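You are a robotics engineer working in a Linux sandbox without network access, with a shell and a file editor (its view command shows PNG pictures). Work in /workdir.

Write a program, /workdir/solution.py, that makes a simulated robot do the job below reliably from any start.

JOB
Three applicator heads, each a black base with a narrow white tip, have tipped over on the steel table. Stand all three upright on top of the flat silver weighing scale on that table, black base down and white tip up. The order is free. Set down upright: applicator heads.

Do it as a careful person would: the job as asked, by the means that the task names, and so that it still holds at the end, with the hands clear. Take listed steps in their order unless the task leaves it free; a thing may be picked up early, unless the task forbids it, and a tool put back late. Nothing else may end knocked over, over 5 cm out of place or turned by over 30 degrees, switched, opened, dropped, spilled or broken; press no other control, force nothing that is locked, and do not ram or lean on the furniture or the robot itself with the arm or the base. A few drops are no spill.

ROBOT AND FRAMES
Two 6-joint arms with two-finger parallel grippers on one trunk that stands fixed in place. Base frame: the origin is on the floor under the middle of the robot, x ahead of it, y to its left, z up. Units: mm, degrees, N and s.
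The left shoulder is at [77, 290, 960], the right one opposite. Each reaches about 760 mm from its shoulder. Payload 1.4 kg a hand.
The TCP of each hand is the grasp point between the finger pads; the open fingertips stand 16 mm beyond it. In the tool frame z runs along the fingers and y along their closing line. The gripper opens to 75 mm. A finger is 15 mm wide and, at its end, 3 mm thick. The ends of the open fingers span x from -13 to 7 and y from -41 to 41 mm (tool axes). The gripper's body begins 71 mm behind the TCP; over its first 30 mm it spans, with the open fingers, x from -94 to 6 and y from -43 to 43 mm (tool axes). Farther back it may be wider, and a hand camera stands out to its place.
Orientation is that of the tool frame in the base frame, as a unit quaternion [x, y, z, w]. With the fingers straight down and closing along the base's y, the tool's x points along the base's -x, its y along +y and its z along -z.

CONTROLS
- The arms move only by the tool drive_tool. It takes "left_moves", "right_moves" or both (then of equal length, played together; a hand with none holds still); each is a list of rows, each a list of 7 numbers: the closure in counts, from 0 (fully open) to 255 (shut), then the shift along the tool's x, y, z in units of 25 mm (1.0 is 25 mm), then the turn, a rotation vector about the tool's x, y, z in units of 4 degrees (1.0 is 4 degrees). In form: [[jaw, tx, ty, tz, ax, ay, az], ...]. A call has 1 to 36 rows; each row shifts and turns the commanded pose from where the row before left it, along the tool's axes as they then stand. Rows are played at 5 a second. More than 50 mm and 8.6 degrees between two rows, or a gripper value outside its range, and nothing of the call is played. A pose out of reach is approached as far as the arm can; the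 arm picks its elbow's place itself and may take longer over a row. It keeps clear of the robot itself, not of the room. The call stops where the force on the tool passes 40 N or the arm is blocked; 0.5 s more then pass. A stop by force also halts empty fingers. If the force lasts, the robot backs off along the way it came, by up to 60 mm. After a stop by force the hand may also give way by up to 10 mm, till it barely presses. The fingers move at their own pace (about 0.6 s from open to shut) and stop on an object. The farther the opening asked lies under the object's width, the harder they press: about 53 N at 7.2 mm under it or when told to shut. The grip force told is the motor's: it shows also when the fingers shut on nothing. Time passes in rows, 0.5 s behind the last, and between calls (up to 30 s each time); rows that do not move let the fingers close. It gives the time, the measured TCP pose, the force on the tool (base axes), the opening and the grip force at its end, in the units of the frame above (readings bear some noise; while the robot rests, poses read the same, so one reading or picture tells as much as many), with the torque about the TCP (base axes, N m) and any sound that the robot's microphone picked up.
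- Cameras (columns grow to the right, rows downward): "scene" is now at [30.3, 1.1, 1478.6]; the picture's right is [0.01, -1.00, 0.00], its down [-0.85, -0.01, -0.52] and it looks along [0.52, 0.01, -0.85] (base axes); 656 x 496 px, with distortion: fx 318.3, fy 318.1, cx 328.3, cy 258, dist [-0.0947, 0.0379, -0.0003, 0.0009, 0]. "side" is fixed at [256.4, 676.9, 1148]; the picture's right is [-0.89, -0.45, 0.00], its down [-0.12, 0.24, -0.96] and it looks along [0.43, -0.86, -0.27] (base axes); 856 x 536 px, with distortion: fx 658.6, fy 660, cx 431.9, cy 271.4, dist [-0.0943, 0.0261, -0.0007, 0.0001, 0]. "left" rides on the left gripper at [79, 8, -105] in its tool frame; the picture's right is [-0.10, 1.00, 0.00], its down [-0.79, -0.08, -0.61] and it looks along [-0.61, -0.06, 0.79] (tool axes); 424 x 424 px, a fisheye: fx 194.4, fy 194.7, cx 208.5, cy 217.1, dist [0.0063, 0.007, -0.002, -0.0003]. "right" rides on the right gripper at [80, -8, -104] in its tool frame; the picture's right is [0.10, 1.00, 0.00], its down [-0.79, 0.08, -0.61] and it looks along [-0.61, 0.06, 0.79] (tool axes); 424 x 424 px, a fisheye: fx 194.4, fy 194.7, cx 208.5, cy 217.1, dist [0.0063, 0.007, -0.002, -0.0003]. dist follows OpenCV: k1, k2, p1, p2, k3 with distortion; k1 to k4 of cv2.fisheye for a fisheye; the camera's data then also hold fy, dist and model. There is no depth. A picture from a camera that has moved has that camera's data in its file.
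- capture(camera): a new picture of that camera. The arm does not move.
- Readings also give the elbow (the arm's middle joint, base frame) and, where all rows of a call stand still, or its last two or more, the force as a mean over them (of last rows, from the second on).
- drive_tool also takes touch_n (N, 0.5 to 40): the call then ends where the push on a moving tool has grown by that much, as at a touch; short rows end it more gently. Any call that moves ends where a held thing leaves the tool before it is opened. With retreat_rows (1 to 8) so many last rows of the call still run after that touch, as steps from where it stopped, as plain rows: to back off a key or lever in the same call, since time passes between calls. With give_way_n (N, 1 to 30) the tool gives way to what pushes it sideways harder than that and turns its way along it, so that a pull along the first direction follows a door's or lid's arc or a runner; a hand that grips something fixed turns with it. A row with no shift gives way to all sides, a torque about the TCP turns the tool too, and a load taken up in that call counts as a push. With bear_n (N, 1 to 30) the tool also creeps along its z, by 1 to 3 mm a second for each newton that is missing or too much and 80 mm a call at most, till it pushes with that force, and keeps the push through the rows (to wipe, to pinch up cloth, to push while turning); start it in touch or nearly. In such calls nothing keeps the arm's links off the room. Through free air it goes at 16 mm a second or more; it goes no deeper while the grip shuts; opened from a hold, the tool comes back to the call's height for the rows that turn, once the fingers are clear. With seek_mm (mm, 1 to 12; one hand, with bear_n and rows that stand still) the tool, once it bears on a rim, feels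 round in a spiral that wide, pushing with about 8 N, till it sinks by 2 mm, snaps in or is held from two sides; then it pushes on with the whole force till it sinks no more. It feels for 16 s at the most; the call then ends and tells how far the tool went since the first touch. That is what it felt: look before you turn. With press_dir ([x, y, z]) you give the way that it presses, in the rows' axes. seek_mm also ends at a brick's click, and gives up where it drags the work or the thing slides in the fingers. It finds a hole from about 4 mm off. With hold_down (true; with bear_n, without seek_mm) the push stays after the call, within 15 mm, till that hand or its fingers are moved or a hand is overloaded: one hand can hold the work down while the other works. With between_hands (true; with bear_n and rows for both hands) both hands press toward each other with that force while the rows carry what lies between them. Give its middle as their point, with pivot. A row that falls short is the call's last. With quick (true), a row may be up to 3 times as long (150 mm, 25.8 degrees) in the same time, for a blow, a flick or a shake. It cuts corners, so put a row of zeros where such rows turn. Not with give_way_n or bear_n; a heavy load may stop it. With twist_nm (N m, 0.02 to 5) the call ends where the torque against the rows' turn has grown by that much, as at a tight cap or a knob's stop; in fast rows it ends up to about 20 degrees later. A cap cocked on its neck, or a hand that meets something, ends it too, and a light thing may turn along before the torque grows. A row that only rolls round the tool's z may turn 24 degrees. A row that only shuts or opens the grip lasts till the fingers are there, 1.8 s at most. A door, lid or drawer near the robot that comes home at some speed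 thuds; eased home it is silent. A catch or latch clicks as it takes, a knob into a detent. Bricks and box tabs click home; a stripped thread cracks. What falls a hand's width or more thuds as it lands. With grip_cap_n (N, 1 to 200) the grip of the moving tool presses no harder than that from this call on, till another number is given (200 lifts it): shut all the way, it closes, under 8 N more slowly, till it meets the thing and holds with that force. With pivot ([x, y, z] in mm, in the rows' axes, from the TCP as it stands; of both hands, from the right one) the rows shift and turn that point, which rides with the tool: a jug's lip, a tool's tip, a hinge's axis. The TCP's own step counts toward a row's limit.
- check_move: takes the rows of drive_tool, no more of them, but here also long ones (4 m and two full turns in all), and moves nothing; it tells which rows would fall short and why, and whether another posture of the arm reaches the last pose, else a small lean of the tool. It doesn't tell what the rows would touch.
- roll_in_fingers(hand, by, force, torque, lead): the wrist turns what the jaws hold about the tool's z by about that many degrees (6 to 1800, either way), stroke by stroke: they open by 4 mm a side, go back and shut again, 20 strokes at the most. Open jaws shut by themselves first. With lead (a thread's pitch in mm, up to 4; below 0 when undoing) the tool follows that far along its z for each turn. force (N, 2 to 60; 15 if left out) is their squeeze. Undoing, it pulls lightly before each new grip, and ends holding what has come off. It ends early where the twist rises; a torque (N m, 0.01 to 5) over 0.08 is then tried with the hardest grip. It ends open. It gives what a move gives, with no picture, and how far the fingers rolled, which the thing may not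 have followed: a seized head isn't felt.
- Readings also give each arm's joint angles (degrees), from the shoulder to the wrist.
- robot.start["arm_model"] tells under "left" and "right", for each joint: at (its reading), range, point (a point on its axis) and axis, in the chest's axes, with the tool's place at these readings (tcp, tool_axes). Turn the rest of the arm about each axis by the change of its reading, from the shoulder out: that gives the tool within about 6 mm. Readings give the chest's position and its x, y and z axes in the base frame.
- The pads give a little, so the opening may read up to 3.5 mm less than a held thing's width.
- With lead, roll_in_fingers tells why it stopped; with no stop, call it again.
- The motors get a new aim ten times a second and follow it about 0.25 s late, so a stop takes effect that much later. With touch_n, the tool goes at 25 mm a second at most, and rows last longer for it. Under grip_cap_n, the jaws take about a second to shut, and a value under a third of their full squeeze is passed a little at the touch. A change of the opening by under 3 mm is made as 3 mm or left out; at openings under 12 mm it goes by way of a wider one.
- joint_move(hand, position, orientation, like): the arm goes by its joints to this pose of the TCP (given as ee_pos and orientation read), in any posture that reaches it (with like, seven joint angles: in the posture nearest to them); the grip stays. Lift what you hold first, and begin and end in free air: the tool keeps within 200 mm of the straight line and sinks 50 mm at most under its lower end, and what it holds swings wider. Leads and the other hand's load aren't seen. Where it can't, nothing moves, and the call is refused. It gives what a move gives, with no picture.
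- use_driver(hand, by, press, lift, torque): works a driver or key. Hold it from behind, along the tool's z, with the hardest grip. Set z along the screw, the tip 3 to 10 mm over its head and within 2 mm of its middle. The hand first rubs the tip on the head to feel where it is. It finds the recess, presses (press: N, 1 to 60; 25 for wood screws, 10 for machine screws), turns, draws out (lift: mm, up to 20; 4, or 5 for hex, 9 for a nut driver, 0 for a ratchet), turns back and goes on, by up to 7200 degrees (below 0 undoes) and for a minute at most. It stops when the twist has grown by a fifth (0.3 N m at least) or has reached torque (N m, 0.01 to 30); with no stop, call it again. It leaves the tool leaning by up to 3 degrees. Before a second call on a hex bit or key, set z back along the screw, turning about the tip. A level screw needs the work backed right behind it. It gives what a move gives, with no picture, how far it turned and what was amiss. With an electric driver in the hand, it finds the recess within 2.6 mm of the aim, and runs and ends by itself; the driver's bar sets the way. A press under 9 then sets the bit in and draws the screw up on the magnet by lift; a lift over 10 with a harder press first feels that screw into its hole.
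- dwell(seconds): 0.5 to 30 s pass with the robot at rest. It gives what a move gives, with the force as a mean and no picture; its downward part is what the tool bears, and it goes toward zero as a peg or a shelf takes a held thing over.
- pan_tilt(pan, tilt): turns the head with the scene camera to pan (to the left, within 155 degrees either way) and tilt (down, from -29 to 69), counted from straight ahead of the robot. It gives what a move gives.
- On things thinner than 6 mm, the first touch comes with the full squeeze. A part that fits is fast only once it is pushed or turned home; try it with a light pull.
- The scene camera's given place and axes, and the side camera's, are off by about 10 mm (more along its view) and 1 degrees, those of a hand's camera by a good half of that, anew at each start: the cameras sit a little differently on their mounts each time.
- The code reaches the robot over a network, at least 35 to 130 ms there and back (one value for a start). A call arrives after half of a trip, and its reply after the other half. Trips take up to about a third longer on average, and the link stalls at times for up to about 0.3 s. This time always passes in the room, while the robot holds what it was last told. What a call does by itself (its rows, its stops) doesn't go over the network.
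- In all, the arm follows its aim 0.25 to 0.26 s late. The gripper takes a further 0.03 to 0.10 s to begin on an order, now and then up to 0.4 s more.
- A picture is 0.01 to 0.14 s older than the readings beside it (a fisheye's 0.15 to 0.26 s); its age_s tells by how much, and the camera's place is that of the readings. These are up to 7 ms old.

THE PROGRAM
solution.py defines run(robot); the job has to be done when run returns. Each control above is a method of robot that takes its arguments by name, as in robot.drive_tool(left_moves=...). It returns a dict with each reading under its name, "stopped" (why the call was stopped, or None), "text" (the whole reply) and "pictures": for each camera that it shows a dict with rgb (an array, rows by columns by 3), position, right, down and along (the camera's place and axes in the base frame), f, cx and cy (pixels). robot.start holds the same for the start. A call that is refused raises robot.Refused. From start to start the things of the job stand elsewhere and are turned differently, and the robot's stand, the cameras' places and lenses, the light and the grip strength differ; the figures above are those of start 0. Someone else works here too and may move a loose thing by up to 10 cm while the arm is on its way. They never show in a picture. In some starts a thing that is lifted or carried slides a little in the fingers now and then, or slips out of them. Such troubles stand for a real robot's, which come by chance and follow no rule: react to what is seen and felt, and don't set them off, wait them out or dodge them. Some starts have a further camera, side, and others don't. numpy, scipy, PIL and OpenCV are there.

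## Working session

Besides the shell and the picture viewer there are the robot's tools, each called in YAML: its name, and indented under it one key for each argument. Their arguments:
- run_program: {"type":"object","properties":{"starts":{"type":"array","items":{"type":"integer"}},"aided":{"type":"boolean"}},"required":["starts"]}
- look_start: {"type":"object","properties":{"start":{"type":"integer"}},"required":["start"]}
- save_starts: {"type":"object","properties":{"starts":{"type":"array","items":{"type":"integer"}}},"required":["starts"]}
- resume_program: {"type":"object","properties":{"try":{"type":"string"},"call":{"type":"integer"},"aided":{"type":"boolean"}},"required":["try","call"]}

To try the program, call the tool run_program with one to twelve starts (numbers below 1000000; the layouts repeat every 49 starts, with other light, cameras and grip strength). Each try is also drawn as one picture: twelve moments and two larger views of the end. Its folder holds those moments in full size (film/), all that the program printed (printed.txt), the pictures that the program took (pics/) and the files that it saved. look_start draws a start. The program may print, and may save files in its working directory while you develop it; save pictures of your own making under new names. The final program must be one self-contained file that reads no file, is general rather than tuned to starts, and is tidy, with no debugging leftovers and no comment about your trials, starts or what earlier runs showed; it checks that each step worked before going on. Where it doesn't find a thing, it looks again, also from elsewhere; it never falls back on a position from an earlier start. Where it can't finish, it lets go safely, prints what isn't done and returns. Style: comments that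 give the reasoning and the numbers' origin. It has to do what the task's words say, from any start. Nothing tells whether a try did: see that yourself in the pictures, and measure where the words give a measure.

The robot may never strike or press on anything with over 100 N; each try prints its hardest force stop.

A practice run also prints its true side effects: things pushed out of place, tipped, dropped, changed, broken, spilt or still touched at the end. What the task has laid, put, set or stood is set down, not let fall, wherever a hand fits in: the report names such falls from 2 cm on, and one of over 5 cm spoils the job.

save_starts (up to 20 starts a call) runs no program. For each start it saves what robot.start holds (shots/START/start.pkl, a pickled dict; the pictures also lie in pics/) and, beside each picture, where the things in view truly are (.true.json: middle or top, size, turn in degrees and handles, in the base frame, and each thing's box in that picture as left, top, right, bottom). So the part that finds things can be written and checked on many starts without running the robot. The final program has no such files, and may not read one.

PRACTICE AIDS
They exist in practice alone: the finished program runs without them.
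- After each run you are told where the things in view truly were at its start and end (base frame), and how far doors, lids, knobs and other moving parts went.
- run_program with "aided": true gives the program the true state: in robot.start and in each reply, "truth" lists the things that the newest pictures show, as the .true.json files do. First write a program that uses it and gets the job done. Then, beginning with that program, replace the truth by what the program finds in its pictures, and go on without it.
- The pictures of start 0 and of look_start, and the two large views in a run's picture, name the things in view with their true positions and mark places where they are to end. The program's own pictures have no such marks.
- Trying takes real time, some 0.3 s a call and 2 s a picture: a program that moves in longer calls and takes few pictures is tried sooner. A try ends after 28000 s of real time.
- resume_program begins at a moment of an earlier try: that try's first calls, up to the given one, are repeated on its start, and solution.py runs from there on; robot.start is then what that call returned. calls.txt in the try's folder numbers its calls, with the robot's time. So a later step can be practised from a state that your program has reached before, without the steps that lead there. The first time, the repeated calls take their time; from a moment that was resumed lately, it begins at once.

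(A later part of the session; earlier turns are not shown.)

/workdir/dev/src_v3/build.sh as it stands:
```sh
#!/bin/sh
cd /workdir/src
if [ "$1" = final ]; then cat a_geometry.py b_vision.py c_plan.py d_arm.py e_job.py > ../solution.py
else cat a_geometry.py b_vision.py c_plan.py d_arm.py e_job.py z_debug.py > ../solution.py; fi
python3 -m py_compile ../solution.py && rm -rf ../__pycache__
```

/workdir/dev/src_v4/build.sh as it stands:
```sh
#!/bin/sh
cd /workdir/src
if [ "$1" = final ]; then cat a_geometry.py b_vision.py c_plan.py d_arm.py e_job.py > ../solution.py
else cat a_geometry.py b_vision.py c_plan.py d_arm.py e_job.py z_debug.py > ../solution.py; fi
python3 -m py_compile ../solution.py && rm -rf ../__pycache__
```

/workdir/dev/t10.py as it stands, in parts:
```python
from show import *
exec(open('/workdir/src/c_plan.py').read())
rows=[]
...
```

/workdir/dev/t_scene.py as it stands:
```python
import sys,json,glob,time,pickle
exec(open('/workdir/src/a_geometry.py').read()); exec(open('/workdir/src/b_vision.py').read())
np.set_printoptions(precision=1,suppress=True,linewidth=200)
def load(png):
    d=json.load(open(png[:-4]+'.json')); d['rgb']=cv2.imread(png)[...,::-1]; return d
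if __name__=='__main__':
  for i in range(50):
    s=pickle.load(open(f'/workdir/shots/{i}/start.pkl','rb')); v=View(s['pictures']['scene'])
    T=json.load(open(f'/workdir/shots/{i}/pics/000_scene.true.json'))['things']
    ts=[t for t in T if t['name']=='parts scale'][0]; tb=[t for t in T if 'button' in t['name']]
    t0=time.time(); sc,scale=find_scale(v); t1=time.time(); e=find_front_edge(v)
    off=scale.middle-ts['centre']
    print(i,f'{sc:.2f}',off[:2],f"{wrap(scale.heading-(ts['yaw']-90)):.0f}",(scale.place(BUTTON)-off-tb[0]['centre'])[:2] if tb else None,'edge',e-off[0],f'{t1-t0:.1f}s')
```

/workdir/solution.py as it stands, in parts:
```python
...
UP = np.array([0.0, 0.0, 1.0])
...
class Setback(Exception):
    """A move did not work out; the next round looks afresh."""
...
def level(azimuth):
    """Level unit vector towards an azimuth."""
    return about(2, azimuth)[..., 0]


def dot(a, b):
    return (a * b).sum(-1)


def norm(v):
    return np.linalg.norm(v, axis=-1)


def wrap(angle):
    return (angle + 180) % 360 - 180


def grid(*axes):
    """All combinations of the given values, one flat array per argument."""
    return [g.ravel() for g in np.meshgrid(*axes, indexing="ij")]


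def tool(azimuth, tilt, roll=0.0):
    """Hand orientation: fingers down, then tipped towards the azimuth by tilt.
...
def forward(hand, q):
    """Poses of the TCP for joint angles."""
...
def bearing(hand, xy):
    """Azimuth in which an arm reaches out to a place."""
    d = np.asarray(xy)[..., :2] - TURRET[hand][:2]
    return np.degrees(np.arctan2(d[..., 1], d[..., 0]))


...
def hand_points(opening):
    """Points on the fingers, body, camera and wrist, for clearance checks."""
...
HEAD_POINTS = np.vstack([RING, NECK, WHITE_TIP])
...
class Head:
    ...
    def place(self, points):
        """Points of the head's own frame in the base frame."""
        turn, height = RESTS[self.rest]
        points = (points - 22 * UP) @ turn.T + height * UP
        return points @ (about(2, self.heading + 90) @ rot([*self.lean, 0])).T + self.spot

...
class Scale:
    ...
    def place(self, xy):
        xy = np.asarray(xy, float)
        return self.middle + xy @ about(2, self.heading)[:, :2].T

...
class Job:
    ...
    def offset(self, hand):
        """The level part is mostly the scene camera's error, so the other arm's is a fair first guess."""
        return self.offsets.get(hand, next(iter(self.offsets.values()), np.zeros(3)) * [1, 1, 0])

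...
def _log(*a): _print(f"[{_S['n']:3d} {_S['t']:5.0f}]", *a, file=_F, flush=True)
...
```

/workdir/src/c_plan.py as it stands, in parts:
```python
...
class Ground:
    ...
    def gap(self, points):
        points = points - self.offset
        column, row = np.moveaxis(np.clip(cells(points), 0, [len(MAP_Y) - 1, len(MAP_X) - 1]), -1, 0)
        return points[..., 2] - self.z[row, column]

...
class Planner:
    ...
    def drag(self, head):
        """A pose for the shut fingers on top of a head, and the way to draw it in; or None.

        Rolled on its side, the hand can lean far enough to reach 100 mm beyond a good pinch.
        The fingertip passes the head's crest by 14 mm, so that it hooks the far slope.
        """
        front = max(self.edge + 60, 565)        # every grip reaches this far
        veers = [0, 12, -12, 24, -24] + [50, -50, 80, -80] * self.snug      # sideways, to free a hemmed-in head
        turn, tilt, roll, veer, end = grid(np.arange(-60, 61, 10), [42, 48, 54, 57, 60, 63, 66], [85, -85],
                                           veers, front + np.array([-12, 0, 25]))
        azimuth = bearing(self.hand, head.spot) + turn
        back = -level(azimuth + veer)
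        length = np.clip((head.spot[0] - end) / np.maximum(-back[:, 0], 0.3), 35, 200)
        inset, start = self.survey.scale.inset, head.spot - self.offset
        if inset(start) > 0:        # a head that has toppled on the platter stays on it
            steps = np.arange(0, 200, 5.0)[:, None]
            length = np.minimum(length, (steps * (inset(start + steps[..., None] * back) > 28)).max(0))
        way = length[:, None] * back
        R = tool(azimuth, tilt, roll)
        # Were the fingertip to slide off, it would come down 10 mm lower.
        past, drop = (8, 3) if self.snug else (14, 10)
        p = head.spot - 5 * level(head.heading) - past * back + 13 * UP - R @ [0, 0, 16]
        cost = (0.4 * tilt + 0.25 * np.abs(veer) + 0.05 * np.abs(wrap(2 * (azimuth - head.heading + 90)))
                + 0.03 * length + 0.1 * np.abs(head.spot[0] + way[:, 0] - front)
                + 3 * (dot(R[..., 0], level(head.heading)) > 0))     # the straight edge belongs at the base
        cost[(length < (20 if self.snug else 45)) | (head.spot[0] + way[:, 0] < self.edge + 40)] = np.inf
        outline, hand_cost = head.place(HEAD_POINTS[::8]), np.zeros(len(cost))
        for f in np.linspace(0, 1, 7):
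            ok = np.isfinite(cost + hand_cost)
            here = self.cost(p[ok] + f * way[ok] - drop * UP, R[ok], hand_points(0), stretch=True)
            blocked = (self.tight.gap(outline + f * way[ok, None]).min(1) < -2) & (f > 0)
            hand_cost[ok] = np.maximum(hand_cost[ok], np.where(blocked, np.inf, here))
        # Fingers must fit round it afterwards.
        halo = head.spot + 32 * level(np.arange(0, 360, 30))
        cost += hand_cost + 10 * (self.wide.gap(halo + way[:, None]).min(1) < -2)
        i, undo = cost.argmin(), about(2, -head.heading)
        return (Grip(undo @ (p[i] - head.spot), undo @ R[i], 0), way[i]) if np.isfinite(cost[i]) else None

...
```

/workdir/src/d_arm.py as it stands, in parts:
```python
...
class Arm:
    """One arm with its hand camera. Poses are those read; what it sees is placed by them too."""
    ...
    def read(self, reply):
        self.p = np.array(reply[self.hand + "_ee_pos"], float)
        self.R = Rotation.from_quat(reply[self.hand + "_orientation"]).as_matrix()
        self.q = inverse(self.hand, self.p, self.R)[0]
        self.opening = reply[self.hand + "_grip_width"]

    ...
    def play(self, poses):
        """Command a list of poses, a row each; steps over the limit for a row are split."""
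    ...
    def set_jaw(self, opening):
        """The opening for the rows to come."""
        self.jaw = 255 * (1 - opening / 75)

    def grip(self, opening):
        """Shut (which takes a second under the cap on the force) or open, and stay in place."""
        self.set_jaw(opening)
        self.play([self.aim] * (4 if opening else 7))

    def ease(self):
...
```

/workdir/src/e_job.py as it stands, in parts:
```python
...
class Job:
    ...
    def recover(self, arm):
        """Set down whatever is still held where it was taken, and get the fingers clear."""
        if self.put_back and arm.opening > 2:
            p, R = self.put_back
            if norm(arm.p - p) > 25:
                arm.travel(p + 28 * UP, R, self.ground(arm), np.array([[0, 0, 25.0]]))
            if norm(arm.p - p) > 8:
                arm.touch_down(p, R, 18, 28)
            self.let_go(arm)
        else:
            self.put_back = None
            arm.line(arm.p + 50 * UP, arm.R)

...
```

```bash
cd /workdir; python3 - <<'E'
p='src/d_arm.py'; s=open(p).read()
s=s.replace('''    def grip(self, opening):
        """Shut (which takes a second under the cap on the force) or open, and stay in place."""
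        self.set_jaw(opening)
        self.play([self.aim] * (4 if opening else 7))
''','''    def wait(self, rows):
        self.play([self.aim] * rows)

    def grip(self, opening):
        """Shut (which takes a second under the cap on the force) or open, and stay in place."""
        self.set_jaw(opening)
        self.wait(4 if opening else 7)
''')
open(p,'w').write(s)
p='src/e_job.py'; s=open(p).read()
s=s.replace('''and get the fingers clear."""
        if self.put_back and arm.opening > 2:''','''and get the fingers clear."""
        arm.wait(3)     # fingers that have just lost their load are still closing
        if self.put_back and arm.opening > 2:''')
open(p,'w').write(s)
E
cat > dev/z_slip.py <<'E'

# ---- emulated trouble: the load slips out on the way
_MAX_SETBACKS = 12
_H = dict(n=0, left=2, rng=None, load=False)
_tr = Arm.travel
def _travel(s, p, R, ground, load=None):
    if _H['rng'] is None: _H['rng'] = np.random.default_rng(int(abs(s.robot.start['left_ee_pos'][0] * 1000 + s.robot.start['right_ee_pos'][1] * 10)) + 1)
    _H['load'] = load is not None and len(load) > 1 and norm(p - s.p) > 45 and _H['left'] > 0 and _H['rng'].random() < 0.45
    try: return _tr(s, p, R, ground, load)
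    finally: _H['load'] = False
Arm.travel = _travel
_fo = Arm.follow
def _follow(s, path, step, learn=True):
    if not _H['load']: return _fo(s, path, step, learn)
    _H['load'] = False; _H['left'] -= 1
    f = _H['rng'].uniform(0.1, 1.0)
    _fo(s, path[:max(3, int(f * len(path)))], step, learn)
    _log('HOOK slip at', round(f, 2), s.p)
    s.grip(s.opening + 12); s.set_jaw(0)
    raise Setback('emulated slip')
Arm.follow = _follow
E
src/build.sh; cat dev/z_slip.py >> solution.py; python3 -m py_compile solution.py && echo ok
```

```text
ok
```

run_program:
  starts: [50008,50015,70246,70615,118903,149993,191919,217645,262147,399989]

```text
start 50008: the program ran to its end; ended at 390 s after 222 calls; force stops 0; side effects: none; picture: runs/027_start50008/film.png
truly, at the start (base frame, mm): applicator head middle [600.0, -82.0, 807.0], turned 0.0 degrees; parts scale middle [621.0, 87.0, 809.0], turned 84.0 degrees; applicator head middle [630.0, 238.0, 807.0], turned 0.0 degrees; applicator head middle [700.0, -82.0, 807.0], turned 0.0 degrees
truly, at the end (base frame, mm): applicator head middle [621.0, 64.0, 840.0], turned 125.0 degrees; parts scale middle [621.0, 87.0, 809.0], turned 84.0 degrees; applicator head middle [574.0, 121.0, 840.0], turned 71.0 degrees; applicator head middle [559.0, 49.0, 840.0], turned 126.0 degrees; empty tray middle [706.0, -430.0, 807.0], turned -90.0 degrees
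truly, parts that move: parts scale tare button slides from 0 (shut) to 2 (open) mm: -0 at the start, -0 to -0 on the way, -0 at the end; spray bottle trigger turns from 0 (shut) to 20 (open) degrees: -0 at the start, -0 to -0 on the way, -0 at the end; inspection lamp switch slides from 0 (shut) to 2 (open) mm: -0 at the start, -0 to -0 on the way, -0 at the end
144 Setback: emulated slip.
162 Setback: emulated slip.
222 All three heads stand upright on the scale.

start 50015: the program ran to its end; ended at 489 s after 273 calls; force stops 0; side effects: none; picture: runs/027_start50015/film.png
truly, at the start (base frame, mm): applicator head middle [600.0, -132.0, 807.0], turned 0.0 degrees; parts scale middle [623.0, 23.0, 809.0], turned -4.0 degrees; applicator head middle [630.0, 188.0, 807.0], turned 0.0 degrees; applicator head middle [700.0, -132.0, 807.0], turned 0.0 degrees; parts scale tare button middle [672.0, -67.0, 819.0], slid to -0.0 (shut 0.0, open 2.0)
truly, at the end (base frame, mm): applicator head middle [655.0, -10.0, 840.0], turned 97.0 degrees; parts scale middle [623.0, 23.0, 809.0], turned -4.0 degrees; applicator head middle [589.0, 76.0, 840.0], turned 77.0 degrees; applicator head middle [593.0, -19.0, 840.0], turned 99.0 degrees; empty tray middle [706.0, -480.0, 807.0], turned -90.0 degrees
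truly, parts that move: parts scale tare button slides from 0 (shut) to 2 (open) mm: -0 at the start, -0 to -0 on the way, -0 at the end; spray bottle trigger turns from 0 (shut) to 20 (open) degrees: -0 at the start, -0 to -0 on the way, -0 at the end; inspection lamp switch slides from 0 (shut) to 2 (open) mm: -0 at the start, -0 to -0 on the way, -0 at the end
168 Setback: emulated slip.
212 Setback: emulated slip.
273 All three heads stand upright on the scale.

start 70246: the program ran to its end; ended at 549 s after 298 calls; force stops 0; side effects: none; picture: runs/027_start70246/film.png
truly, at the start (base frame, mm): applicator head middle [600.0, -132.0, 807.0], turned 0.0 degrees; parts scale middle [591.0, 42.0, 809.0], turned 101.0 degrees; applicator head middle [630.0, 188.0, 807.0], turned 0.0 degrees; applicator head middle [700.0, -132.0, 807.0], turned 0.0 degrees
truly, at the end (base frame, mm): applicator head middle [599.0, 55.0, 840.0], turned -86.0 degrees; parts scale middle [591.0, 42.0, 809.0], turned 101.0 degrees; applicator head middle [527.0, 73.0, 840.0], turned 66.0 degrees; applicator head middle [569.0, -10.0, 840.0], turned 118.0 degrees; empty tray middle [706.0, -480.0, 807.0], turned -90.0 degrees
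truly, parts that move: parts scale tare button slides from 0 (shut) to 2 (open) mm: -0 at the start, -0 to -0 on the way, -0 at the end; spray bottle trigger turns from 0 (shut) to 20 (open) degrees: -0 at the start, -0 to -0 on the way, -0 at the end; inspection lamp switch slides from 0 (shut) to 2 (open) mm: -0 at the start, -0 to -0 on the way, -0 at the end
45 Setback: emulated slip.
101 Setback: emulated slip.
298 All three heads stand upright on the scale.

start 70615: the program ran to its end; ended at 398 s after 223 calls; force stops 0; side effects: none; picture: runs/027_start70615/film.png
truly, at the start (base frame, mm): applicator head middle [600.0, -82.0, 807.0], turned 0.0 degrees; parts scale middle [587.0, 84.0, 809.0], turned -74.0 degrees; applicator head middle [630.0, 238.0, 807.0], turned 0.0 degrees; applicator head middle [700.0, -82.0, 807.0], turned 0.0 degrees; parts scale tare button middle [519.0, 8.0, 819.0], slid to -0.0 (shut 0.0, open 2.0)
truly, at the end (base frame, mm): applicator head middle [597.0, 97.0, 840.0], turned 113.0 degrees; parts scale middle [587.0, 84.0, 809.0], turned -74.0 degrees; applicator head middle [527.0, 94.0, 840.0], turned 68.0 degrees; applicator head middle [558.0, 46.0, 840.0], turned 131.0 degrees; empty tray middle [706.0, -430.0, 807.0], turned -90.0 degrees
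truly, parts that move: parts scale tare button slides from 0 (shut) to 2 (open) mm: -0 at the start, -0 to -0 on the way, -0 at the end; spray bottle trigger turns from 0 (shut) to 20 (open) degrees: -0 at the start, -0 to -0 on the way, -0 at the end; inspection lamp switch slides from 0 (shut) to 2 (open) mm: -0 at the start, -0 to -0 on the way, -0 at the end
18 Setback: emulated slip.
161 Setback: emulated slip.
223 All three heads stand upright on the scale.

start 118903: the program ran to its end; ended at 545 s after 286 calls; force stops 0; side effects: none; picture: runs/027_start118903/film.png
truly, at the start (base frame, mm): applicator head middle [600.0, -132.0, 807.0], turned 0.0 degrees; parts scale middle [591.0, 42.0, 809.0], turned 101.0 degrees; applicator head middle [630.0, 188.0, 807.0], turned 0.0 degrees; applicator head middle [700.0, -132.0, 807.0], turned 0.0 degrees
truly, at the end (base frame, mm): applicator head middle [598.0, 50.0, 840.0], turned 95.0 degrees; parts scale middle [591.0, 42.0, 809.0], turned 101.0 degrees; applicator head middle [536.0, 58.0, 840.0], turned 65.0 degrees; applicator head middle [569.0, 2.0, 840.0], turned 121.0 degrees; empty tray middle [706.0, -480.0, 807.0], turned -90.0 degrees
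truly, parts that move: parts scale tare button slides from 0 (shut) to 2 (open) mm: -0 at the start, -0 to -0 on the way, -0 at the end; spray bottle trigger turns from 0 (shut) to 20 (open) degrees: -0 at the start, -0 to -0 on the way, -0 at the end; inspection lamp switch slides from 0 (shut) to 2 (open) mm: -0 at the start, -0 to -0 on the way, -0 at the end
45 Setback: emulated slip.
145 Setback: emulated slip.
286 All three heads stand upright on the scale.

start 149993: the program ran to its end; ended at 517 s after 279 calls; force stops 0; side effects: none; picture: runs/027_start149993/film.png
truly, at the start (base frame, mm): applicator head middle [600.0, -182.0, 807.0], turned 0.0 degrees; parts scale middle [669.0, -4.0, 809.0], turned 87.0 degrees; applicator head middle [630.0, 138.0, 807.0], turned 0.0 degrees; applicator head middle [700.0, -182.0, 807.0], turned 0.0 degrees
truly, at the end (base frame, mm): applicator head middle [670.0, -33.0, 840.0], turned 112.0 degrees; parts scale middle [669.0, -4.0, 809.0], turned 87.0 degrees; applicator head middle [654.0, 41.0, 840.0], turned 71.0 degrees; applicator head middle [612.0, -35.0, 840.0], turned 115.0 degrees
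truly, parts that move: parts scale tare button slides from 0 (shut) to 2 (open) mm: -0 at the start, -0 to -0 on the way, -0 at the end; spray bottle trigger turns from 0 (shut) to 20 (open) degrees: -0 at the start, -0 to -0 on the way, -0 at the end; inspection lamp switch slides from 0 (shut) to 2 (open) mm: -0 at the start, -0 to -0 on the way, -0 at the end
78 Setback: the head has been moved.
104 Setback: emulated slip.
217 Setback: emulated slip.
279 All three heads stand upright on the scale.

start 191919: the program ran to its end; ended at 422 s after 233 calls; force stops 0; side effects: none; picture: runs/027_start191919/film.png
truly, at the start (base frame, mm): applicator head middle [600.0, -132.0, 807.0], turned 0.0 degrees; parts scale middle [623.0, 23.0, 809.0], turned -4.0 degrees; applicator head middle [630.0, 188.0, 807.0], turned 0.0 degrees; applicator head middle [700.0, -132.0, 807.0], turned 0.0 degrees; parts scale tare button middle [672.0, -67.0, 819.0], slid to -0.0 (shut 0.0, open 2.0)
truly, at the end (base frame, mm): applicator head middle [653.0, 3.0, 840.0], turned 103.0 degrees; parts scale middle [623.0, 23.0, 809.0], turned -4.0 degrees; applicator head middle [596.0, 63.0, 840.0], turned 75.0 degrees; applicator head middle [594.0, -24.0, 840.0], turned 81.0 degrees; empty tray middle [706.0, -480.0, 807.0], turned -90.0 degrees
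truly, parts that move: parts scale tare button slides from 0 (shut) to 2 (open) mm: -0 at the start, -0 to -0 on the way, -0 at the end; spray bottle trigger turns from 0 (shut) to 20 (open) degrees: -0 at the start, -0 to -0 on the way, -0 at the end; inspection lamp switch slides from 0 (shut) to 2 (open) mm: -0 at the start, -0 to -0 on the way, -0 at the end
18 Setback: emulated slip.
131 Setback: emulated slip.
233 All three heads stand upright on the scale.

start 217645: the program ran to its end; ended at 558 s after 264 calls; force stops 0; side effects: none; picture: runs/027_start217645/film.png
truly, at the start (base frame, mm): applicator head middle [600.0, -132.0, 807.0], turned 0.0 degrees; parts scale middle [587.0, 22.0, 809.0], turned 106.0 degrees; applicator head middle [630.0, 188.0, 807.0], turned 0.0 degrees; applicator head middle [700.0, -132.0, 807.0], turned 0.0 degrees; parts scale tare button middle [654.0, 99.0, 819.0], slid to -0.0 (shut 0.0, open 2.0)
truly, at the end (base frame, mm): applicator head middle [598.0, -79.0, 816.0], turned 10.0 degrees; parts scale middle [587.0, 22.0, 809.0], turned 106.0 degrees; applicator head middle [545.0, -17.0, 840.0], turned 59.0 degrees; applicator head middle [602.0, 44.0, 840.0], turned 108.0 degrees; empty tray middle [706.0, -480.0, 807.0], turned -90.0 degrees
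truly, parts that move: parts scale tare button slides from 0 (shut) to 2 (open) mm: -0 at the start, -0 to -0 on the way, -0 at the end; spray bottle trigger turns from 0 (shut) to 20 (open) degrees: -0 at the start, -0 to -0 on the way, -0 at the end; inspection lamp switch slides from 0 (shut) to 2 (open) mm: -0 at the start, -0 to -0 on the way, -0 at the end
44 Setback: emulated slip.
51 Setback: the head has been moved.
58 Setback: this arm has no way to move the head.
65 Setback: this arm has no way to move the head.
154 Setback: emulated slip.
210 Setback: this arm has no way to move the head.
226 Setback: this arm has no way to move the head.
238 Setback: the hand camera does not find the head.
254 Setback: this arm has no way to move the head.
264 Not done: 1 of the 3 heads could not be stood upright on the scale.

start 262147: the program ran to its end; ended at 394 s after 226 calls; force stops 0; side effects: none; picture: runs/027_start262147/film.png
truly, at the start (base frame, mm): applicator head middle [600.0, -82.0, 807.0], turned 0.0 degrees; parts scale middle [604.0, 69.0, 809.0], turned 84.0 degrees; applicator head middle [630.0, 238.0, 807.0], turned 0.0 degrees; applicator head middle [700.0, -82.0, 807.0], turned 0.0 degrees; parts scale tare button middle [695.0, 115.0, 819.0], slid to -0.0 (shut 0.0, open 2.0)
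truly, at the end (base frame, mm): applicator head middle [591.0, 111.0, 840.0], turned 107.0 degrees; parts scale middle [604.0, 69.0, 809.0], turned 84.0 degrees; applicator head middle [545.0, 36.0, 840.0], turned 62.0 degrees; applicator head middle [623.0, 38.0, 840.0], turned 128.0 degrees; empty tray middle [706.0, -430.0, 807.0], turned -90.0 degrees
truly, parts that move: parts scale tare button slides from 0 (shut) to 2 (open) mm: -0 at the start, -0 to -0 on the way, -0 at the end; spray bottle trigger turns from 0 (shut) to 20 (open) degrees: -0 at the start, -0 to -0 on the way, -0 at the end; inspection lamp switch slides from 0 (shut) to 2 (open) mm: -0 at the start, -0 to -0 on the way, -0 at the end
18 Setback: emulated slip.
108 Setback: emulated slip.
226 All three heads stand upright on the scale.

start 399989: the program ran to its end; ended at 439 s after 235 calls; force stops 0; side effects: none; picture: runs/027_start399989/film.png
truly, at the start (base frame, mm): applicator head middle [600.0, -132.0, 807.0], turned 0.0 degrees; parts scale middle [646.0, 55.0, 809.0], turned -93.0 degrees; applicator head middle [630.0, 188.0, 807.0], turned 0.0 degrees; applicator head middle [700.0, -132.0, 807.0], turned 0.0 degrees; parts scale tare button middle [557.0, 4.0, 819.0], slid to -0.0 (shut 0.0, open 2.0)
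truly, at the end (base frame, mm): applicator head middle [679.0, 12.0, 840.0], turned 129.0 degrees; parts scale middle [646.0, 55.0, 809.0], turned -93.0 degrees; applicator head middle [579.0, 72.0, 840.0], turned 60.0 degrees; applicator head middle [629.0, 11.0, 840.0], turned 108.0 degrees; empty tray middle [706.0, -480.0, 807.0], turned -90.0 degrees
truly, parts that move: parts scale tare button slides from 0 (shut) to 2 (open) mm: -0 at the start, -0 to -0 on the way, -0 at the end; spray bottle trigger turns from 0 (shut) to 20 (open) degrees: -0 at the start, -0 to -0 on the way, -0 at the end; inspection lamp switch slides from 0 (shut) to 2 (open) mm: -0 at the start, -0 to -0 on the way, -0 at the end
45 Setback: emulated slip.
199 Setback: emulated slip.
235 All three heads stand upright on the scale.
```

```bash
cd /workdir; grep -v -E " err |scale \(" runs/027_start217645/log.txt | awk '/HOOK/{f=1} f' | grep -v -E "fit .*" | cut -c1-200 | head -90; grep -E "SURVEY|moved" runs/027_start149993/log.txt | head -5; ls runs/027_start217645/film
```

```text
[ 43    77] HOOK slip at 0.39 [575.1 -57.2 850.9]
[ 44    79]    grip 42 -> 42.4
[ 44    79] Setback: emulated slip.
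[ 48    90] SURVEY edge 484.0 ['[630.1 196.7 800. ] h-89', '[ 694.5 -122.5  800. ] h-90', '[602.2 -71.7 800. ] h-103'] 
[ 51    97] Setback: the head has been moved.
[ 55   105] SURVEY edge 484.0 ['[ 694.7 -122.5  800. ] h-89', '[630.3 196.8 800. ] h-88', '[602.4 -70.9 800. ] h-104'] 
[ 58   112]   inspected right [610.3 -63.8 796.7] h-101 offset [10.1 -1.7 -3.3]
[ 58   112] Setback: this arm has no way to move the head.
[ 62   121] SURVEY edge 484.0 ['[ 694.5 -122.6  800. ] h-89', '[630.2 196.7 800. ] h-89', '[602.5 -71.  800. ] h-103'] 
[ 65   128]   inspected right [609.  -64.4 797.3] h-102 offset [10.1 -1.7 -2.7]
[ 65   128] Setback: this arm has no way to move the head.
[ 69   137] SURVEY edge 484.0 ['[ 694.7 -122.5  800. ] h-89', '[630.  196.7 800. ] h-89', '[602.4 -71.1 800. ] h-103'] 
[ 72   145]   inspected right [ 704.9 -126.7  798.4] h-89 offset [10.1 -4.2 -1.6]
[ 72   145] DRAG right o0 tilt48 cost0 [-139.9  -12.3   -0. ]
[ 76   153]   in place, miss [-0.9  1.1 18.1]
[ 81   168] SURVEY edge 484.0 ['[630.2 196.7 800. ] h-89', '[ 552.2 -130.6  800. ] h-79', '[602.5 -71.2 800. ] h-103'] 
[ 84   175]   inspected right [ 562.2 -133.3  794.7] h-78 offset [10.  -2.7 -5.3]
[ 84   175] FETCH right o56 tilt25 cost5 -> [ 533.  -212.   794.7] h128
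[ 91   186]   in place, miss [-0.1  1.6  2.3]
[ 92   190]    grip 0 -> 30.9
[105   215]    touch True [-0.5 -0.5 -3.3]
[106   217]    grip 51 -> 50.9
[109   226] SURVEY edge 484.0 ['[630.1 196.8 800. ] h-89', '[ 520.3 -209.3  800. ] h131', '[602.5 -71.1 800. ] h-104'] 
[112   232]   inspected right [ 531.1 -214.6  796.1] h125 offset [10.8 -5.3 -3.9]
[112   232] STAND right o56 tilt35 cost0
[112   232]   spot [601.3  44.4 814.1] az17 tilt56 of 62 inset70
[119   245]   in place, miss [ 2.  -1.1  2.3]
[120   248]    grip 0 -> 30.4
[122   250]   spot [601.3  44.4 814.1] az17 tilt56 of 62 inset70
[125   257]   spot [601.3  44.4 814.1] az17 tilt56 of 62 inset70
[135   271]    touch True [2.7 3.4 5.1]
[136   273]    grip 50 -> 50.4
[140   281] SURVEY edge 484.0 ['[600.2  52.4 818. ] h23 STANDING DONE', '[630.3 196.8 800. ] h-89', '[602.5 -70.9 800. ] h-103'] 
[143   288]   inspected left [634.6 183.6 795.3] h-90 offset [  4.4 -13.2  -4.7]
[143   288] FETCH left o60 tilt34 cost13 -> [571.4 272.  795.3] h-112
[150   297]   in place, miss [0.5 1.7 1.5]
[151   300]    grip 0 -> 43.5
[153   304] HOOK slip at 0.77 [586.5 259.7 848.2]
[154   306]    grip 56 -> 55.5
[154   306] Setback: emulated slip.
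[164   329] SURVEY edge 484.0 ['[600.1  52.6 818. ] h19 STANDING DONE', '[588.6 283.7 800. ] h-116'] 
[167   334]   inspected left [591.3 271.3 795.8] h-116 offset [  2.7 -12.3  -4.2]
[167   334] STAND left o56 tilt35 cost0
[167   334]   spot [546.3 -18.9 813.8] az-33 tilt58 of 61 inset60
[174   347]   in place, miss [0.2 0.1 0.8]
[175   351]    grip 0 -> 30.2
[177   353]   spot [546.3 -18.9 813.8] az-33 tilt58 of 61 inset60
[181   366]   spot [546.3 -18.9 813.8] az-33 tilt58 of 61 inset60
[183   372]   spot [546.3 -18.9 813.8] az-33 tilt60 of 63 inset60
[193   386]    touch True [ 2.6 -2.7  4.6]
[194   387]    grip 50 -> 50.2
[207   422] SURVEY edge 486.0 ['[600.2  52.4 818. ] h22 STANDING DONE', '[542.8  -8.6 818. ] h-24 STANDING DONE', '[605.7 -73.1 800. ] h-82'] 
[210   427]   inspected right [611.4 -62.6 795.7] h-102 offset [10.8 -5.3 -4.3]
[210   427] Setback: this arm has no way to move the head.
[223   463] SURVEY edge 484.0 ['[600.2  52.5 818. ] h22 STANDING DONE', '[543.6  -8.4 818. ] h-30 STANDING DONE', '[610.2 -78.4 800. ] h-51'] 
[226   467]   inspected right [607.7 -64.9 798.6] h-101 offset [10.8 -5.3 -1.4]
[226   467] Setback: this arm has no way to move the head.
[236   488] SURVEY edge 484.0 ['[600.2  52.5 818. ] h17 STANDING DONE', '[543.5  -8.3 818. ] h-34 STANDING DONE', '[601.4 -72.1 800. ] h-102'] 
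[238   496] Setback: the hand camera does not find the head.
[251   533] SURVEY edge 484.0 ['[600.4  52.5 818. ] h21 STANDING DONE', '[543.4  -8.4 818. ] h-32 STANDING DONE', '[600.4 -73.7 800. ] h-90'] 
[254   537]   inspected right [610.8 -63.1 796. ] h-102 offset [10.8 -5.3 -4. ]
[254   537] Setback: this arm has no way to move the head.
[264   558] SURVEY edge 484.0 ['[600.1  52.4 818. ] h23 STANDING DONE', '[543.5  -8.4 818. ] h-32 STANDING DONE', '[601.9 -71.6 800. ] h-102'] 
[264   558] Not done: 1 of the 3 heads could not be stood upright on the scale.
[264   558] end
[  4     9] SURVEY edge 468.0 ['[ 577.6 -154.6  800. ] h-89', '[ 674.8 -152.9  800. ] h-88', '[606.6 161.3 800. ] h-88'] 
[ 29    50] SURVEY edge 468.0 ['[ 674.9 -152.9  800. ] h-87', '[ 519.6 -129.3  800. ] h-88', '[606.6 161.3 800. ] h-88'] 
[ 60   105] SURVEY edge 468.0 ['[646.7  -9.2 818. ] h35 STANDING DONE', '[ 674.7 -152.9  800. ] h-88', '[606.9 161.4 800. ] h-87'] 
[ 75   138] SURVEY edge 468.0 ['[646.5  -9.2 818. ] h34 STANDING DONE', '[607.  161.3 800. ] h-87', '[ 556.3 -174.1  800. ] h-16'] 
[ 78   144] Setback: the head has been moved.
00_0s.png
01_56s.png
02_121s.png
03_200s.png
04_306s.png
05_353s.png
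06_407s.png
07_468s.png
08_488s.png
09_513s.png
10_550s.png
11_558s.png
```

View /workdir/runs/027_start217645/film.png

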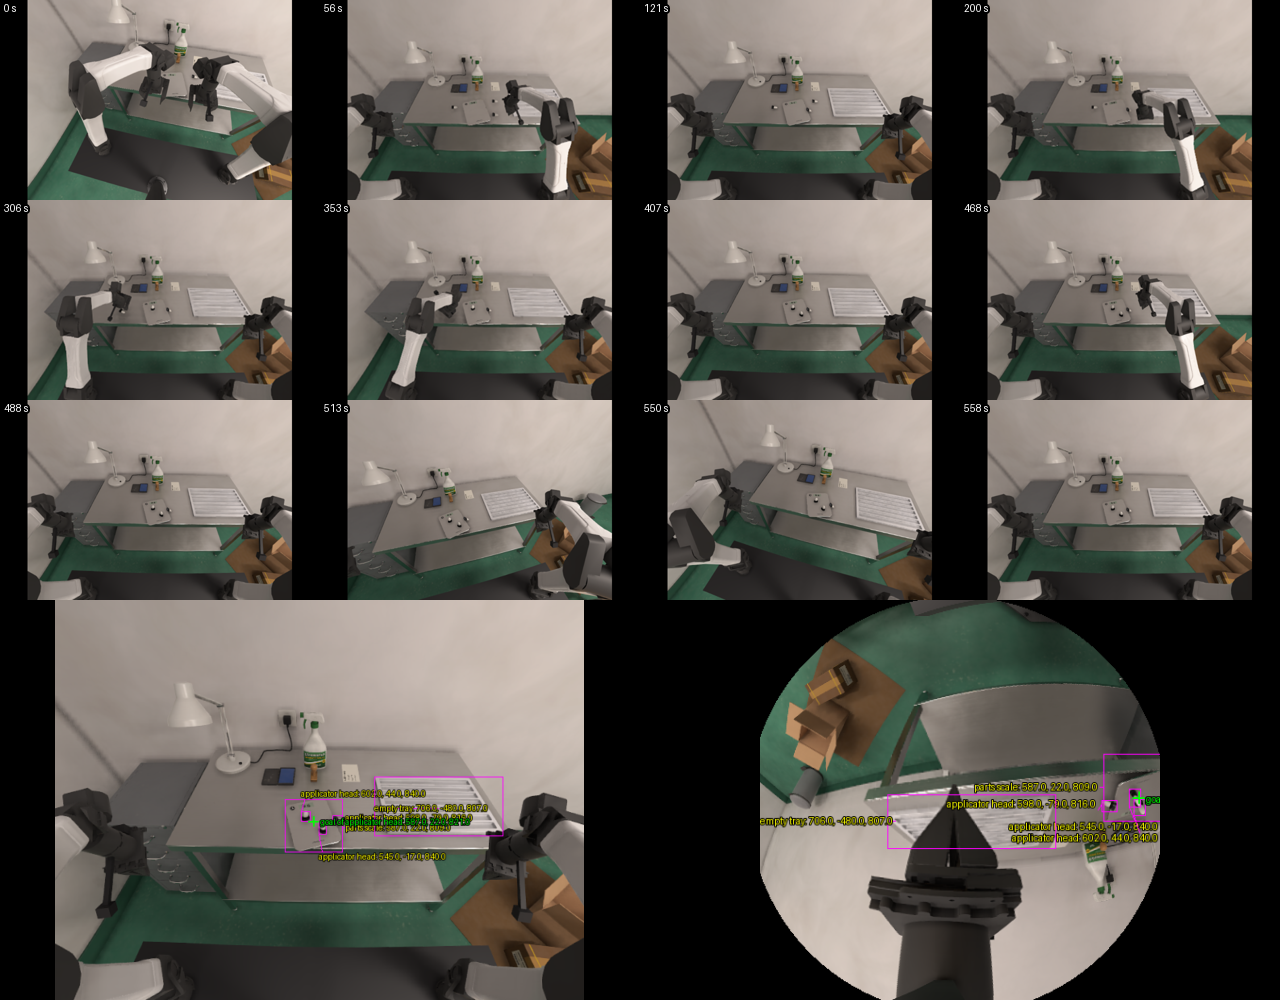

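```bash
cd /workdir/dev; python3 show.py 027_start217645 50 57 209 237; grep -E "^\[ *(50|57|209|237) " ../runs/027_start217645/log.txt | cut -c1-160; grep "scale ()" ../runs/027_start217645/log.txt | tail -1
```

```text
[ 50    97]    fit 0.81 [610.9 -64.  796.8] h-102 d [-1.4  9.4  3.1] lean [8.7 0.5] 
[ 50    97]    fit 0.71 [604.2 -70.  796.9] h-101 SIDE d [-8.1  3.4  3.2] lean [6.2 2.3] 
[ 50    97]    fit 0.44 [625.5 -35.4 787.1] h-101 STANDING d [13.2 38.  -6.6] lean [ 5.5 -0.1] 
[ 57   112]    fit 0.82 [610.3 -63.8 796.7] h-101 d [-2.2  8.8  3. ] lean [8.4 0.8] 
[ 57   112]    fit 0.69 [604.6 -69.6 795.9] h-101 SIDE d [-8.   3.   2.2] lean [4.6 2.2] 
[ 57   112]    fit 0.38 [609.1 -47.4 798.3] h-83 STANDING d [-3.5 25.2  4.6] lean [ 6.4 -0.4] 
[209   427]    fit 0.83 [611.4 -62.6 795.7] h-102 d [-5.1 15.8 -0.5] lean [8.1 0.4] 
[209   427]    fit 0.66 [603.9 -70.5 796.6] h-101 SIDE d [-12.6   7.9   0.5] lean [3.8 2.5] 
[209   427]    fit 0.40 [603.4 -56.5 787.3] h-18 STANDING d [-13.1  21.9  -8.9] lean [ 8.1 -1.2] 
[237   496]      err [-0.8  0.9  1. ] [ 0.1 -0.   0. ] at [548.4   1.4 876.8] D494 w0.0 F [ 3. -1.  1.]
[264   558]    scale () 0.97 [584.8  32.6] 15Traceback (most recent call last):
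  File "/workdir/dev/show.py", line 30, in <module>
    s=S[n]
      ~^^^
KeyError: 237
```

View /tmp/m.png

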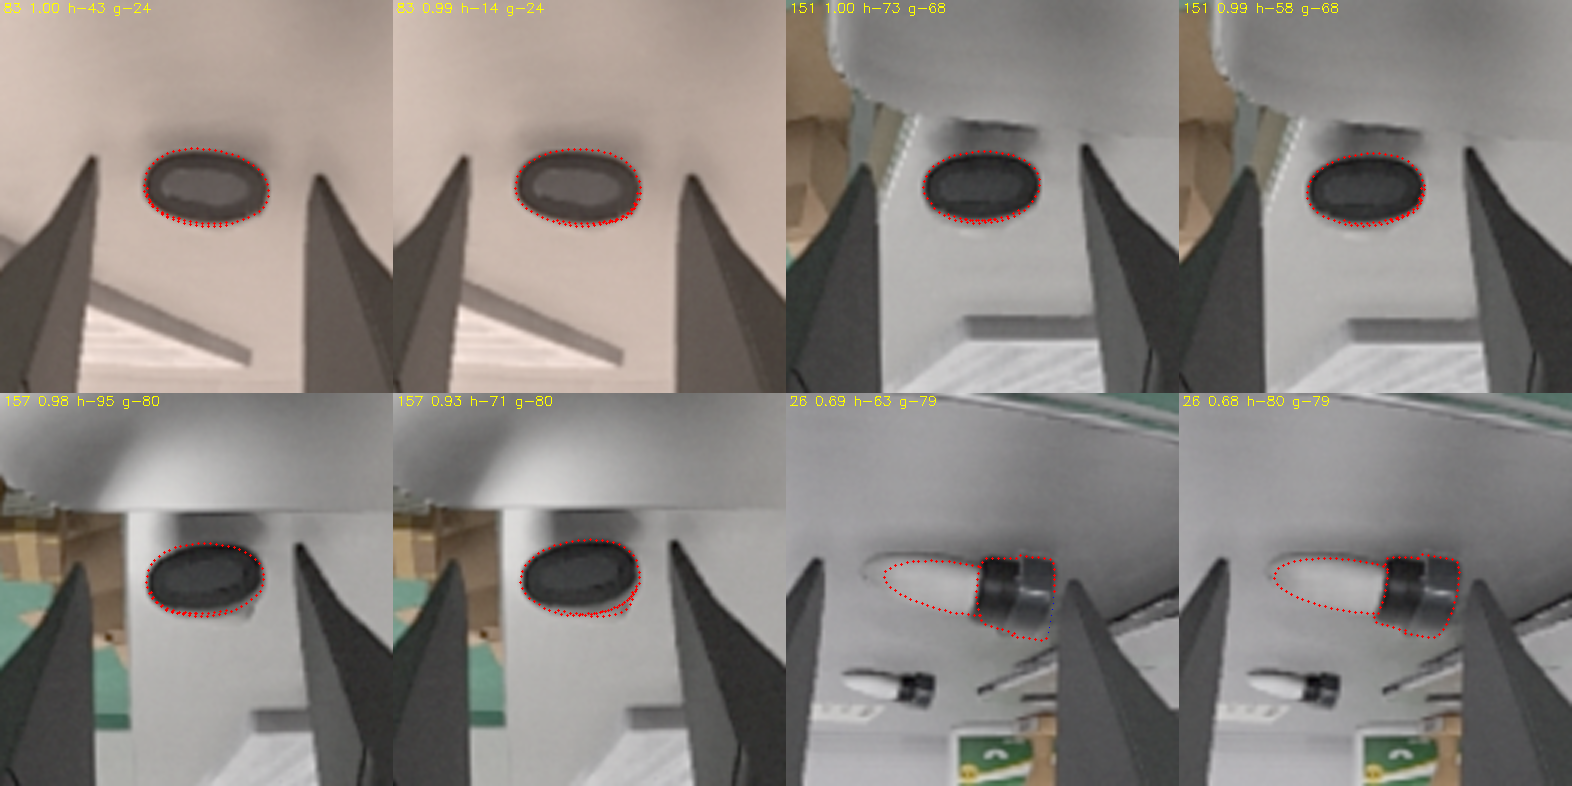

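```bash
cd /workdir/dev; python3 show.py 027_start217645 50 209
```

```text
(no output)
```

View /tmp/m.png

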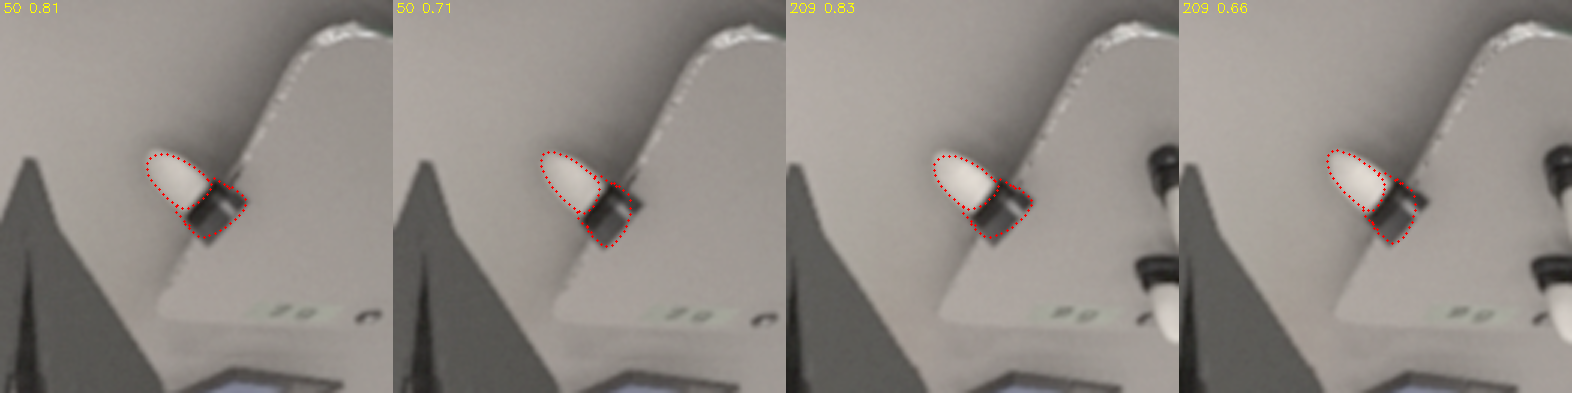

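```bash
cd /workdir; cp -r src dev/src_v5; python3 - <<'E'
p='src/c_plan.py'; s=open(p).read()
old=s[s.index("        front = max(self.edge + 60, 565)"):s.index("        # Fingers must fit round it afterwards.")]
new='''        front = max(self.edge + 60, 565)        # every grip reaches this far
        inset, start = self.survey.scale.inset, head.spot - self.offset
        veers = [0, 12, -12, 24, -24] + [50, -50, 80, -80] * self.snug      # sideways, to free a hemmed-in head
        lifts = [0] + [12] * int(self.snug and abs(inset(start)) < 28)      # one may be propped on the platter's rim
        turn, tilt, roll, veer, end, lift = grid(np.arange(-60, 61, 10), [42, 48, 54, 57, 60, 63, 66], [85, -85],
                                                 veers, front + np.array([-12, 0, 25]), lifts)
        azimuth = bearing(self.hand, head.spot) + turn
        back = -level(azimuth + veer)
        length = np.clip((head.spot[0] - end) / np.maximum(-back[:, 0], 0.3), 35 + 2 * lift, 200)
        if inset(start) > 0:        # a head that has toppled on the platter stays on it
            steps = np.arange(0, 200, 5.0)[:, None]
            room = (steps * (inset(start + steps[..., None] * back) > 28)).max(0)
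            length = np.where(lift, length, np.minimum(length, room))
        way = length[:, None] * back
        R = tool(azimuth, tilt, roll)
        # Were the fingertip to slide off, it would come down 10 mm lower.
        past, drop = (8, 3) if self.snug else (14, 10)
        p = head.spot - 5 * level(head.heading) - past * back + np.outer(13 + lift, UP) - R @ [0, 0, 16]
        cost = (0.4 * tilt + 0.25 * np.abs(veer) + 0.05 * np.abs(wrap(2 * (azimuth - head.heading + 90)))
                + 0.03 * length + 0.1 * np.abs(head.spot[0] + way[:, 0] - front) + 3 * lift
                + 3 * (dot(R[..., 0], level(head.heading)) > 0))     # the straight edge belongs at the base
        cost[(length < (20 if self.snug else 45)) | (head.spot[0] + way[:, 0] < self.edge + 40)] = np.inf
        outline, hand_cost = head.place(HEAD_POINTS[::8]), np.zeros(len(cost))
        for f in np.linspace(0, 1, 7):
            ok = np.isfinite(cost + hand_cost)
            here = self.cost(p[ok] + f * way[ok] - drop * UP, R[ok], hand_points(0), stretch=True)
            blocked = (self.tight.gap(outline + f * way[ok, None]).min(1) < -2) & (f * length[ok] > 3 * lift[ok])
            hand_cost[ok] = np.maximum(hand_cost[ok], np.where(blocked, np.inf, here))
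'''
s=s.replace(old,new)
open(p,'w').write(s)
E
cat > dev/z_rim.py <<'E'

# ---- emulated trouble: the load slips out over the rim
_MAX_SETBACKS = 12
_H = dict(left=1, rng=None, load=None)
_J = {}
_init = Job.__init__
def _i(s, r): _J['job'] = s; _init(s, r)
Job.__init__ = _i
_tr = Arm.travel
def _travel(s, p, R, ground, load=None):
    if _H['rng'] is None: _H['rng'] = np.random.default_rng(int(abs(s.robot.start['left_ee_pos'][0] * 1000 + s.robot.start['right_ee_pos'][1] * 10)) + 1)
    j = _J['job']
    _H['load'] = None
    if load is not None and len(load) > 1 and _H['left'] and j.survey.scale.inset(p - j.offset(s.hand)) > 0 > j.survey.scale.inset(s.p - j.offset(s.hand)):
        _H['load'] = load
    try: return _tr(s, p, R, ground, load)
    finally: _H['load'] = None
Arm.travel = _travel
_fo = Arm.follow
def _follow(s, path, step, learn=True):
    if _H['load'] is None: return _fo(s, path, step, learn)
    mid = _H['load'].mean(0); _H['load'] = None; _H['left'] -= 1
    j = _J['job']
    p, R = forward(s.hand, path)
    ins = j.survey.scale.inset(p + R @ mid - j.offset(s.hand))
    want = _H['rng'].uniform(-14, 2)
    k = np.argmax(ins > want)
    _fo(s, path[:max(3, k + 1)], step, learn)
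    _log('HOOK slip at', round(want), s.p)
    s.grip(s.opening + 12); s.set_jaw(0)
    raise Setback('emulated slip')
Arm.follow = _follow
# stop as soon as the dropped head is done with
_ch2 = Job.choose
Job.choose = lambda s: None if not _H['left'] and s.survey.done and all(abs(s.survey.scale.inset(h.spot)) > 35 or h.standing for h in s.survey.heads) and len(s.survey.heads) == 3 else _ch2(s)
E
awk 'length>120{print FILENAME": "FNR": "length}' src/[a-e]*.py
src/build.sh; cat dev/z_rim.py >> solution.py; python3 -m py_compile solution.py && echo ok; cd dev; cat t_plan.py | head -50
```

```text
ok
from t_scene import *
for f in 'c_plan d_arm e_job'.split(): exec(open(f'/workdir/src/{f}.py').read())
def layout(i,err=8):
    T=json.load(open(f'/workdir/shots/{i}/pics/000_scene.true.json'))['things']
    ts=[t for t in T if t['name']=='parts scale'][0]
    hs=sorted([t['centre'] for t in T if t['name']=='applicator head'])
    dx,dy=hs[0][0]-600,hs[0][1]+132
    cl=(MAP_POINTS[...,0]>545+dx)&(MAP_POINTS[...,1]<-247+dy)
    return Survey(None,Scale(np.r_[ts['centre'][:2],818.],ts['yaw']-90),480+err+dx,cl,[Head(np.r_[h[:2],800.],-90.) for h in hs],[])
def desc(hand,p,R):
    q,D=inverse(hand,p,R); return f"tilt{np.degrees(np.arccos(-R[2,2])):.0f} D{D:.0f} roll{q[5]:.0f}"
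class A:
    def __init__(s,h): s.hand=h
def solve(S,out=print,rng=None):
    J=Job.__new__(Job); J.arms={h:A(h) for h in SIDE}; J.offsets={}; J.survey=S; J.attempts=[]; seq=''
    N=lambda s,n=None: rng.normal(0,s,n) if rng else 0*np.ones(n or ())
    for rnd in range(20):
        c=J.choose()
        if not c: break
        hand,h=c[0].hand,c[1]; k=S.heads.index(h); J.attempts.append((h,hand,'look'))
        for move in sorted(MOVES,key=lambda m:J.tried(h,hand,m)//2):
            J.attempts.append((h,hand,move)); plan=J.plan(move,hand,h,h)
            if plan: break
        if not plan: out('   NO PLAN',hand,h); seq+='?'; continue
        move,snug=move
        g=plan[0]; seq+=(move[0] if hand=='right' else move[0].upper())+"'"*snug
        if move=='stand':
            r=J.planner(hand,h).set_up(g.load(h),[J.hands_for(x)[0] for x in J.to_do() if x is not h])
            if r is None: out('   NO SPOT'); seq+='!'; continue
            out('  ',hand,'stand',h.spot[:2],g.cost,desc(hand,*g.pose(h)),'->',r[0][:2],f'inset{S.scale.inset(r[0]):.0f}',desc(hand,r[1],r[2])); S.heads[k]=Head(r[0],np.degrees(np.arctan2(r[2][1,2],r[2][0,2])),'base'); S.done.append(S.heads[k])
        elif move=='fetch':
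            t=plan[1]; out('  ',hand,'fetch',h.spot[:2],f'h{wrap(h.heading):.0f}',g.opening,desc(hand,*g.pose(h)),'->',t.spot[:2],wrap(t.heading),desc(hand,*g.pose(t))); S.heads[k]=Head(t.spot+np.r_[N(3,2),0],t.heading+N(2.5))
        else:
            v=plan[1]; out('  ',hand,'drag',h.spot[:2],f'h{wrap(h.heading):.0f}',desc(hand,*g.pose(h)),v[:2]); S.heads[k]=Head(h.spot+v+np.r_[N(7,2),0],h.heading+N(16))
    return len(S.done),seq
def disturb(S,rng):
    for _ in range(200):
        k=rng.integers(4); d=rng.uniform(40,100)*level(rng.uniform(0,360)); T=copy.deepcopy(S)
        if k<3: T.heads[k]=Head(T.heads[k].spot+d,-90+rng.uniform(-30,30))
        else: T.scale=Scale(T.scale.middle+d,T.scale.heading)
        ok=k<3 or T.scale.corners()[:,0].min()>T.edge-10 and not (footprint(T.scale.corners())&T.clutter).any() and T.scale.corners()[:,0].max()<T.edge+300
        for h in T.heads: ok&=Ground(T,np.zeros(3),10,h).gap(h.place(HEAD_POINTS[::8])).min()>-2 and T.edge+30<h.spot[0]<765
        if ok: return T,k
    return S,None
if __name__=='__main__':
  mode=sys.argv[1]; ids=eval(sys.argv[2]); verbose=len(sys.argv)>3
  for i in ids:
    rng=np.random.default_rng(i); S=layout(i%49,rng.uniform(6,14)); k=None
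    if mode=='d': S,k=disturb(S,rng)
    t0=time.time(); hs=[h.spot[:2] for h in S.heads]; r=solve(S,print if verbose else lambda *a:None,rng)
```

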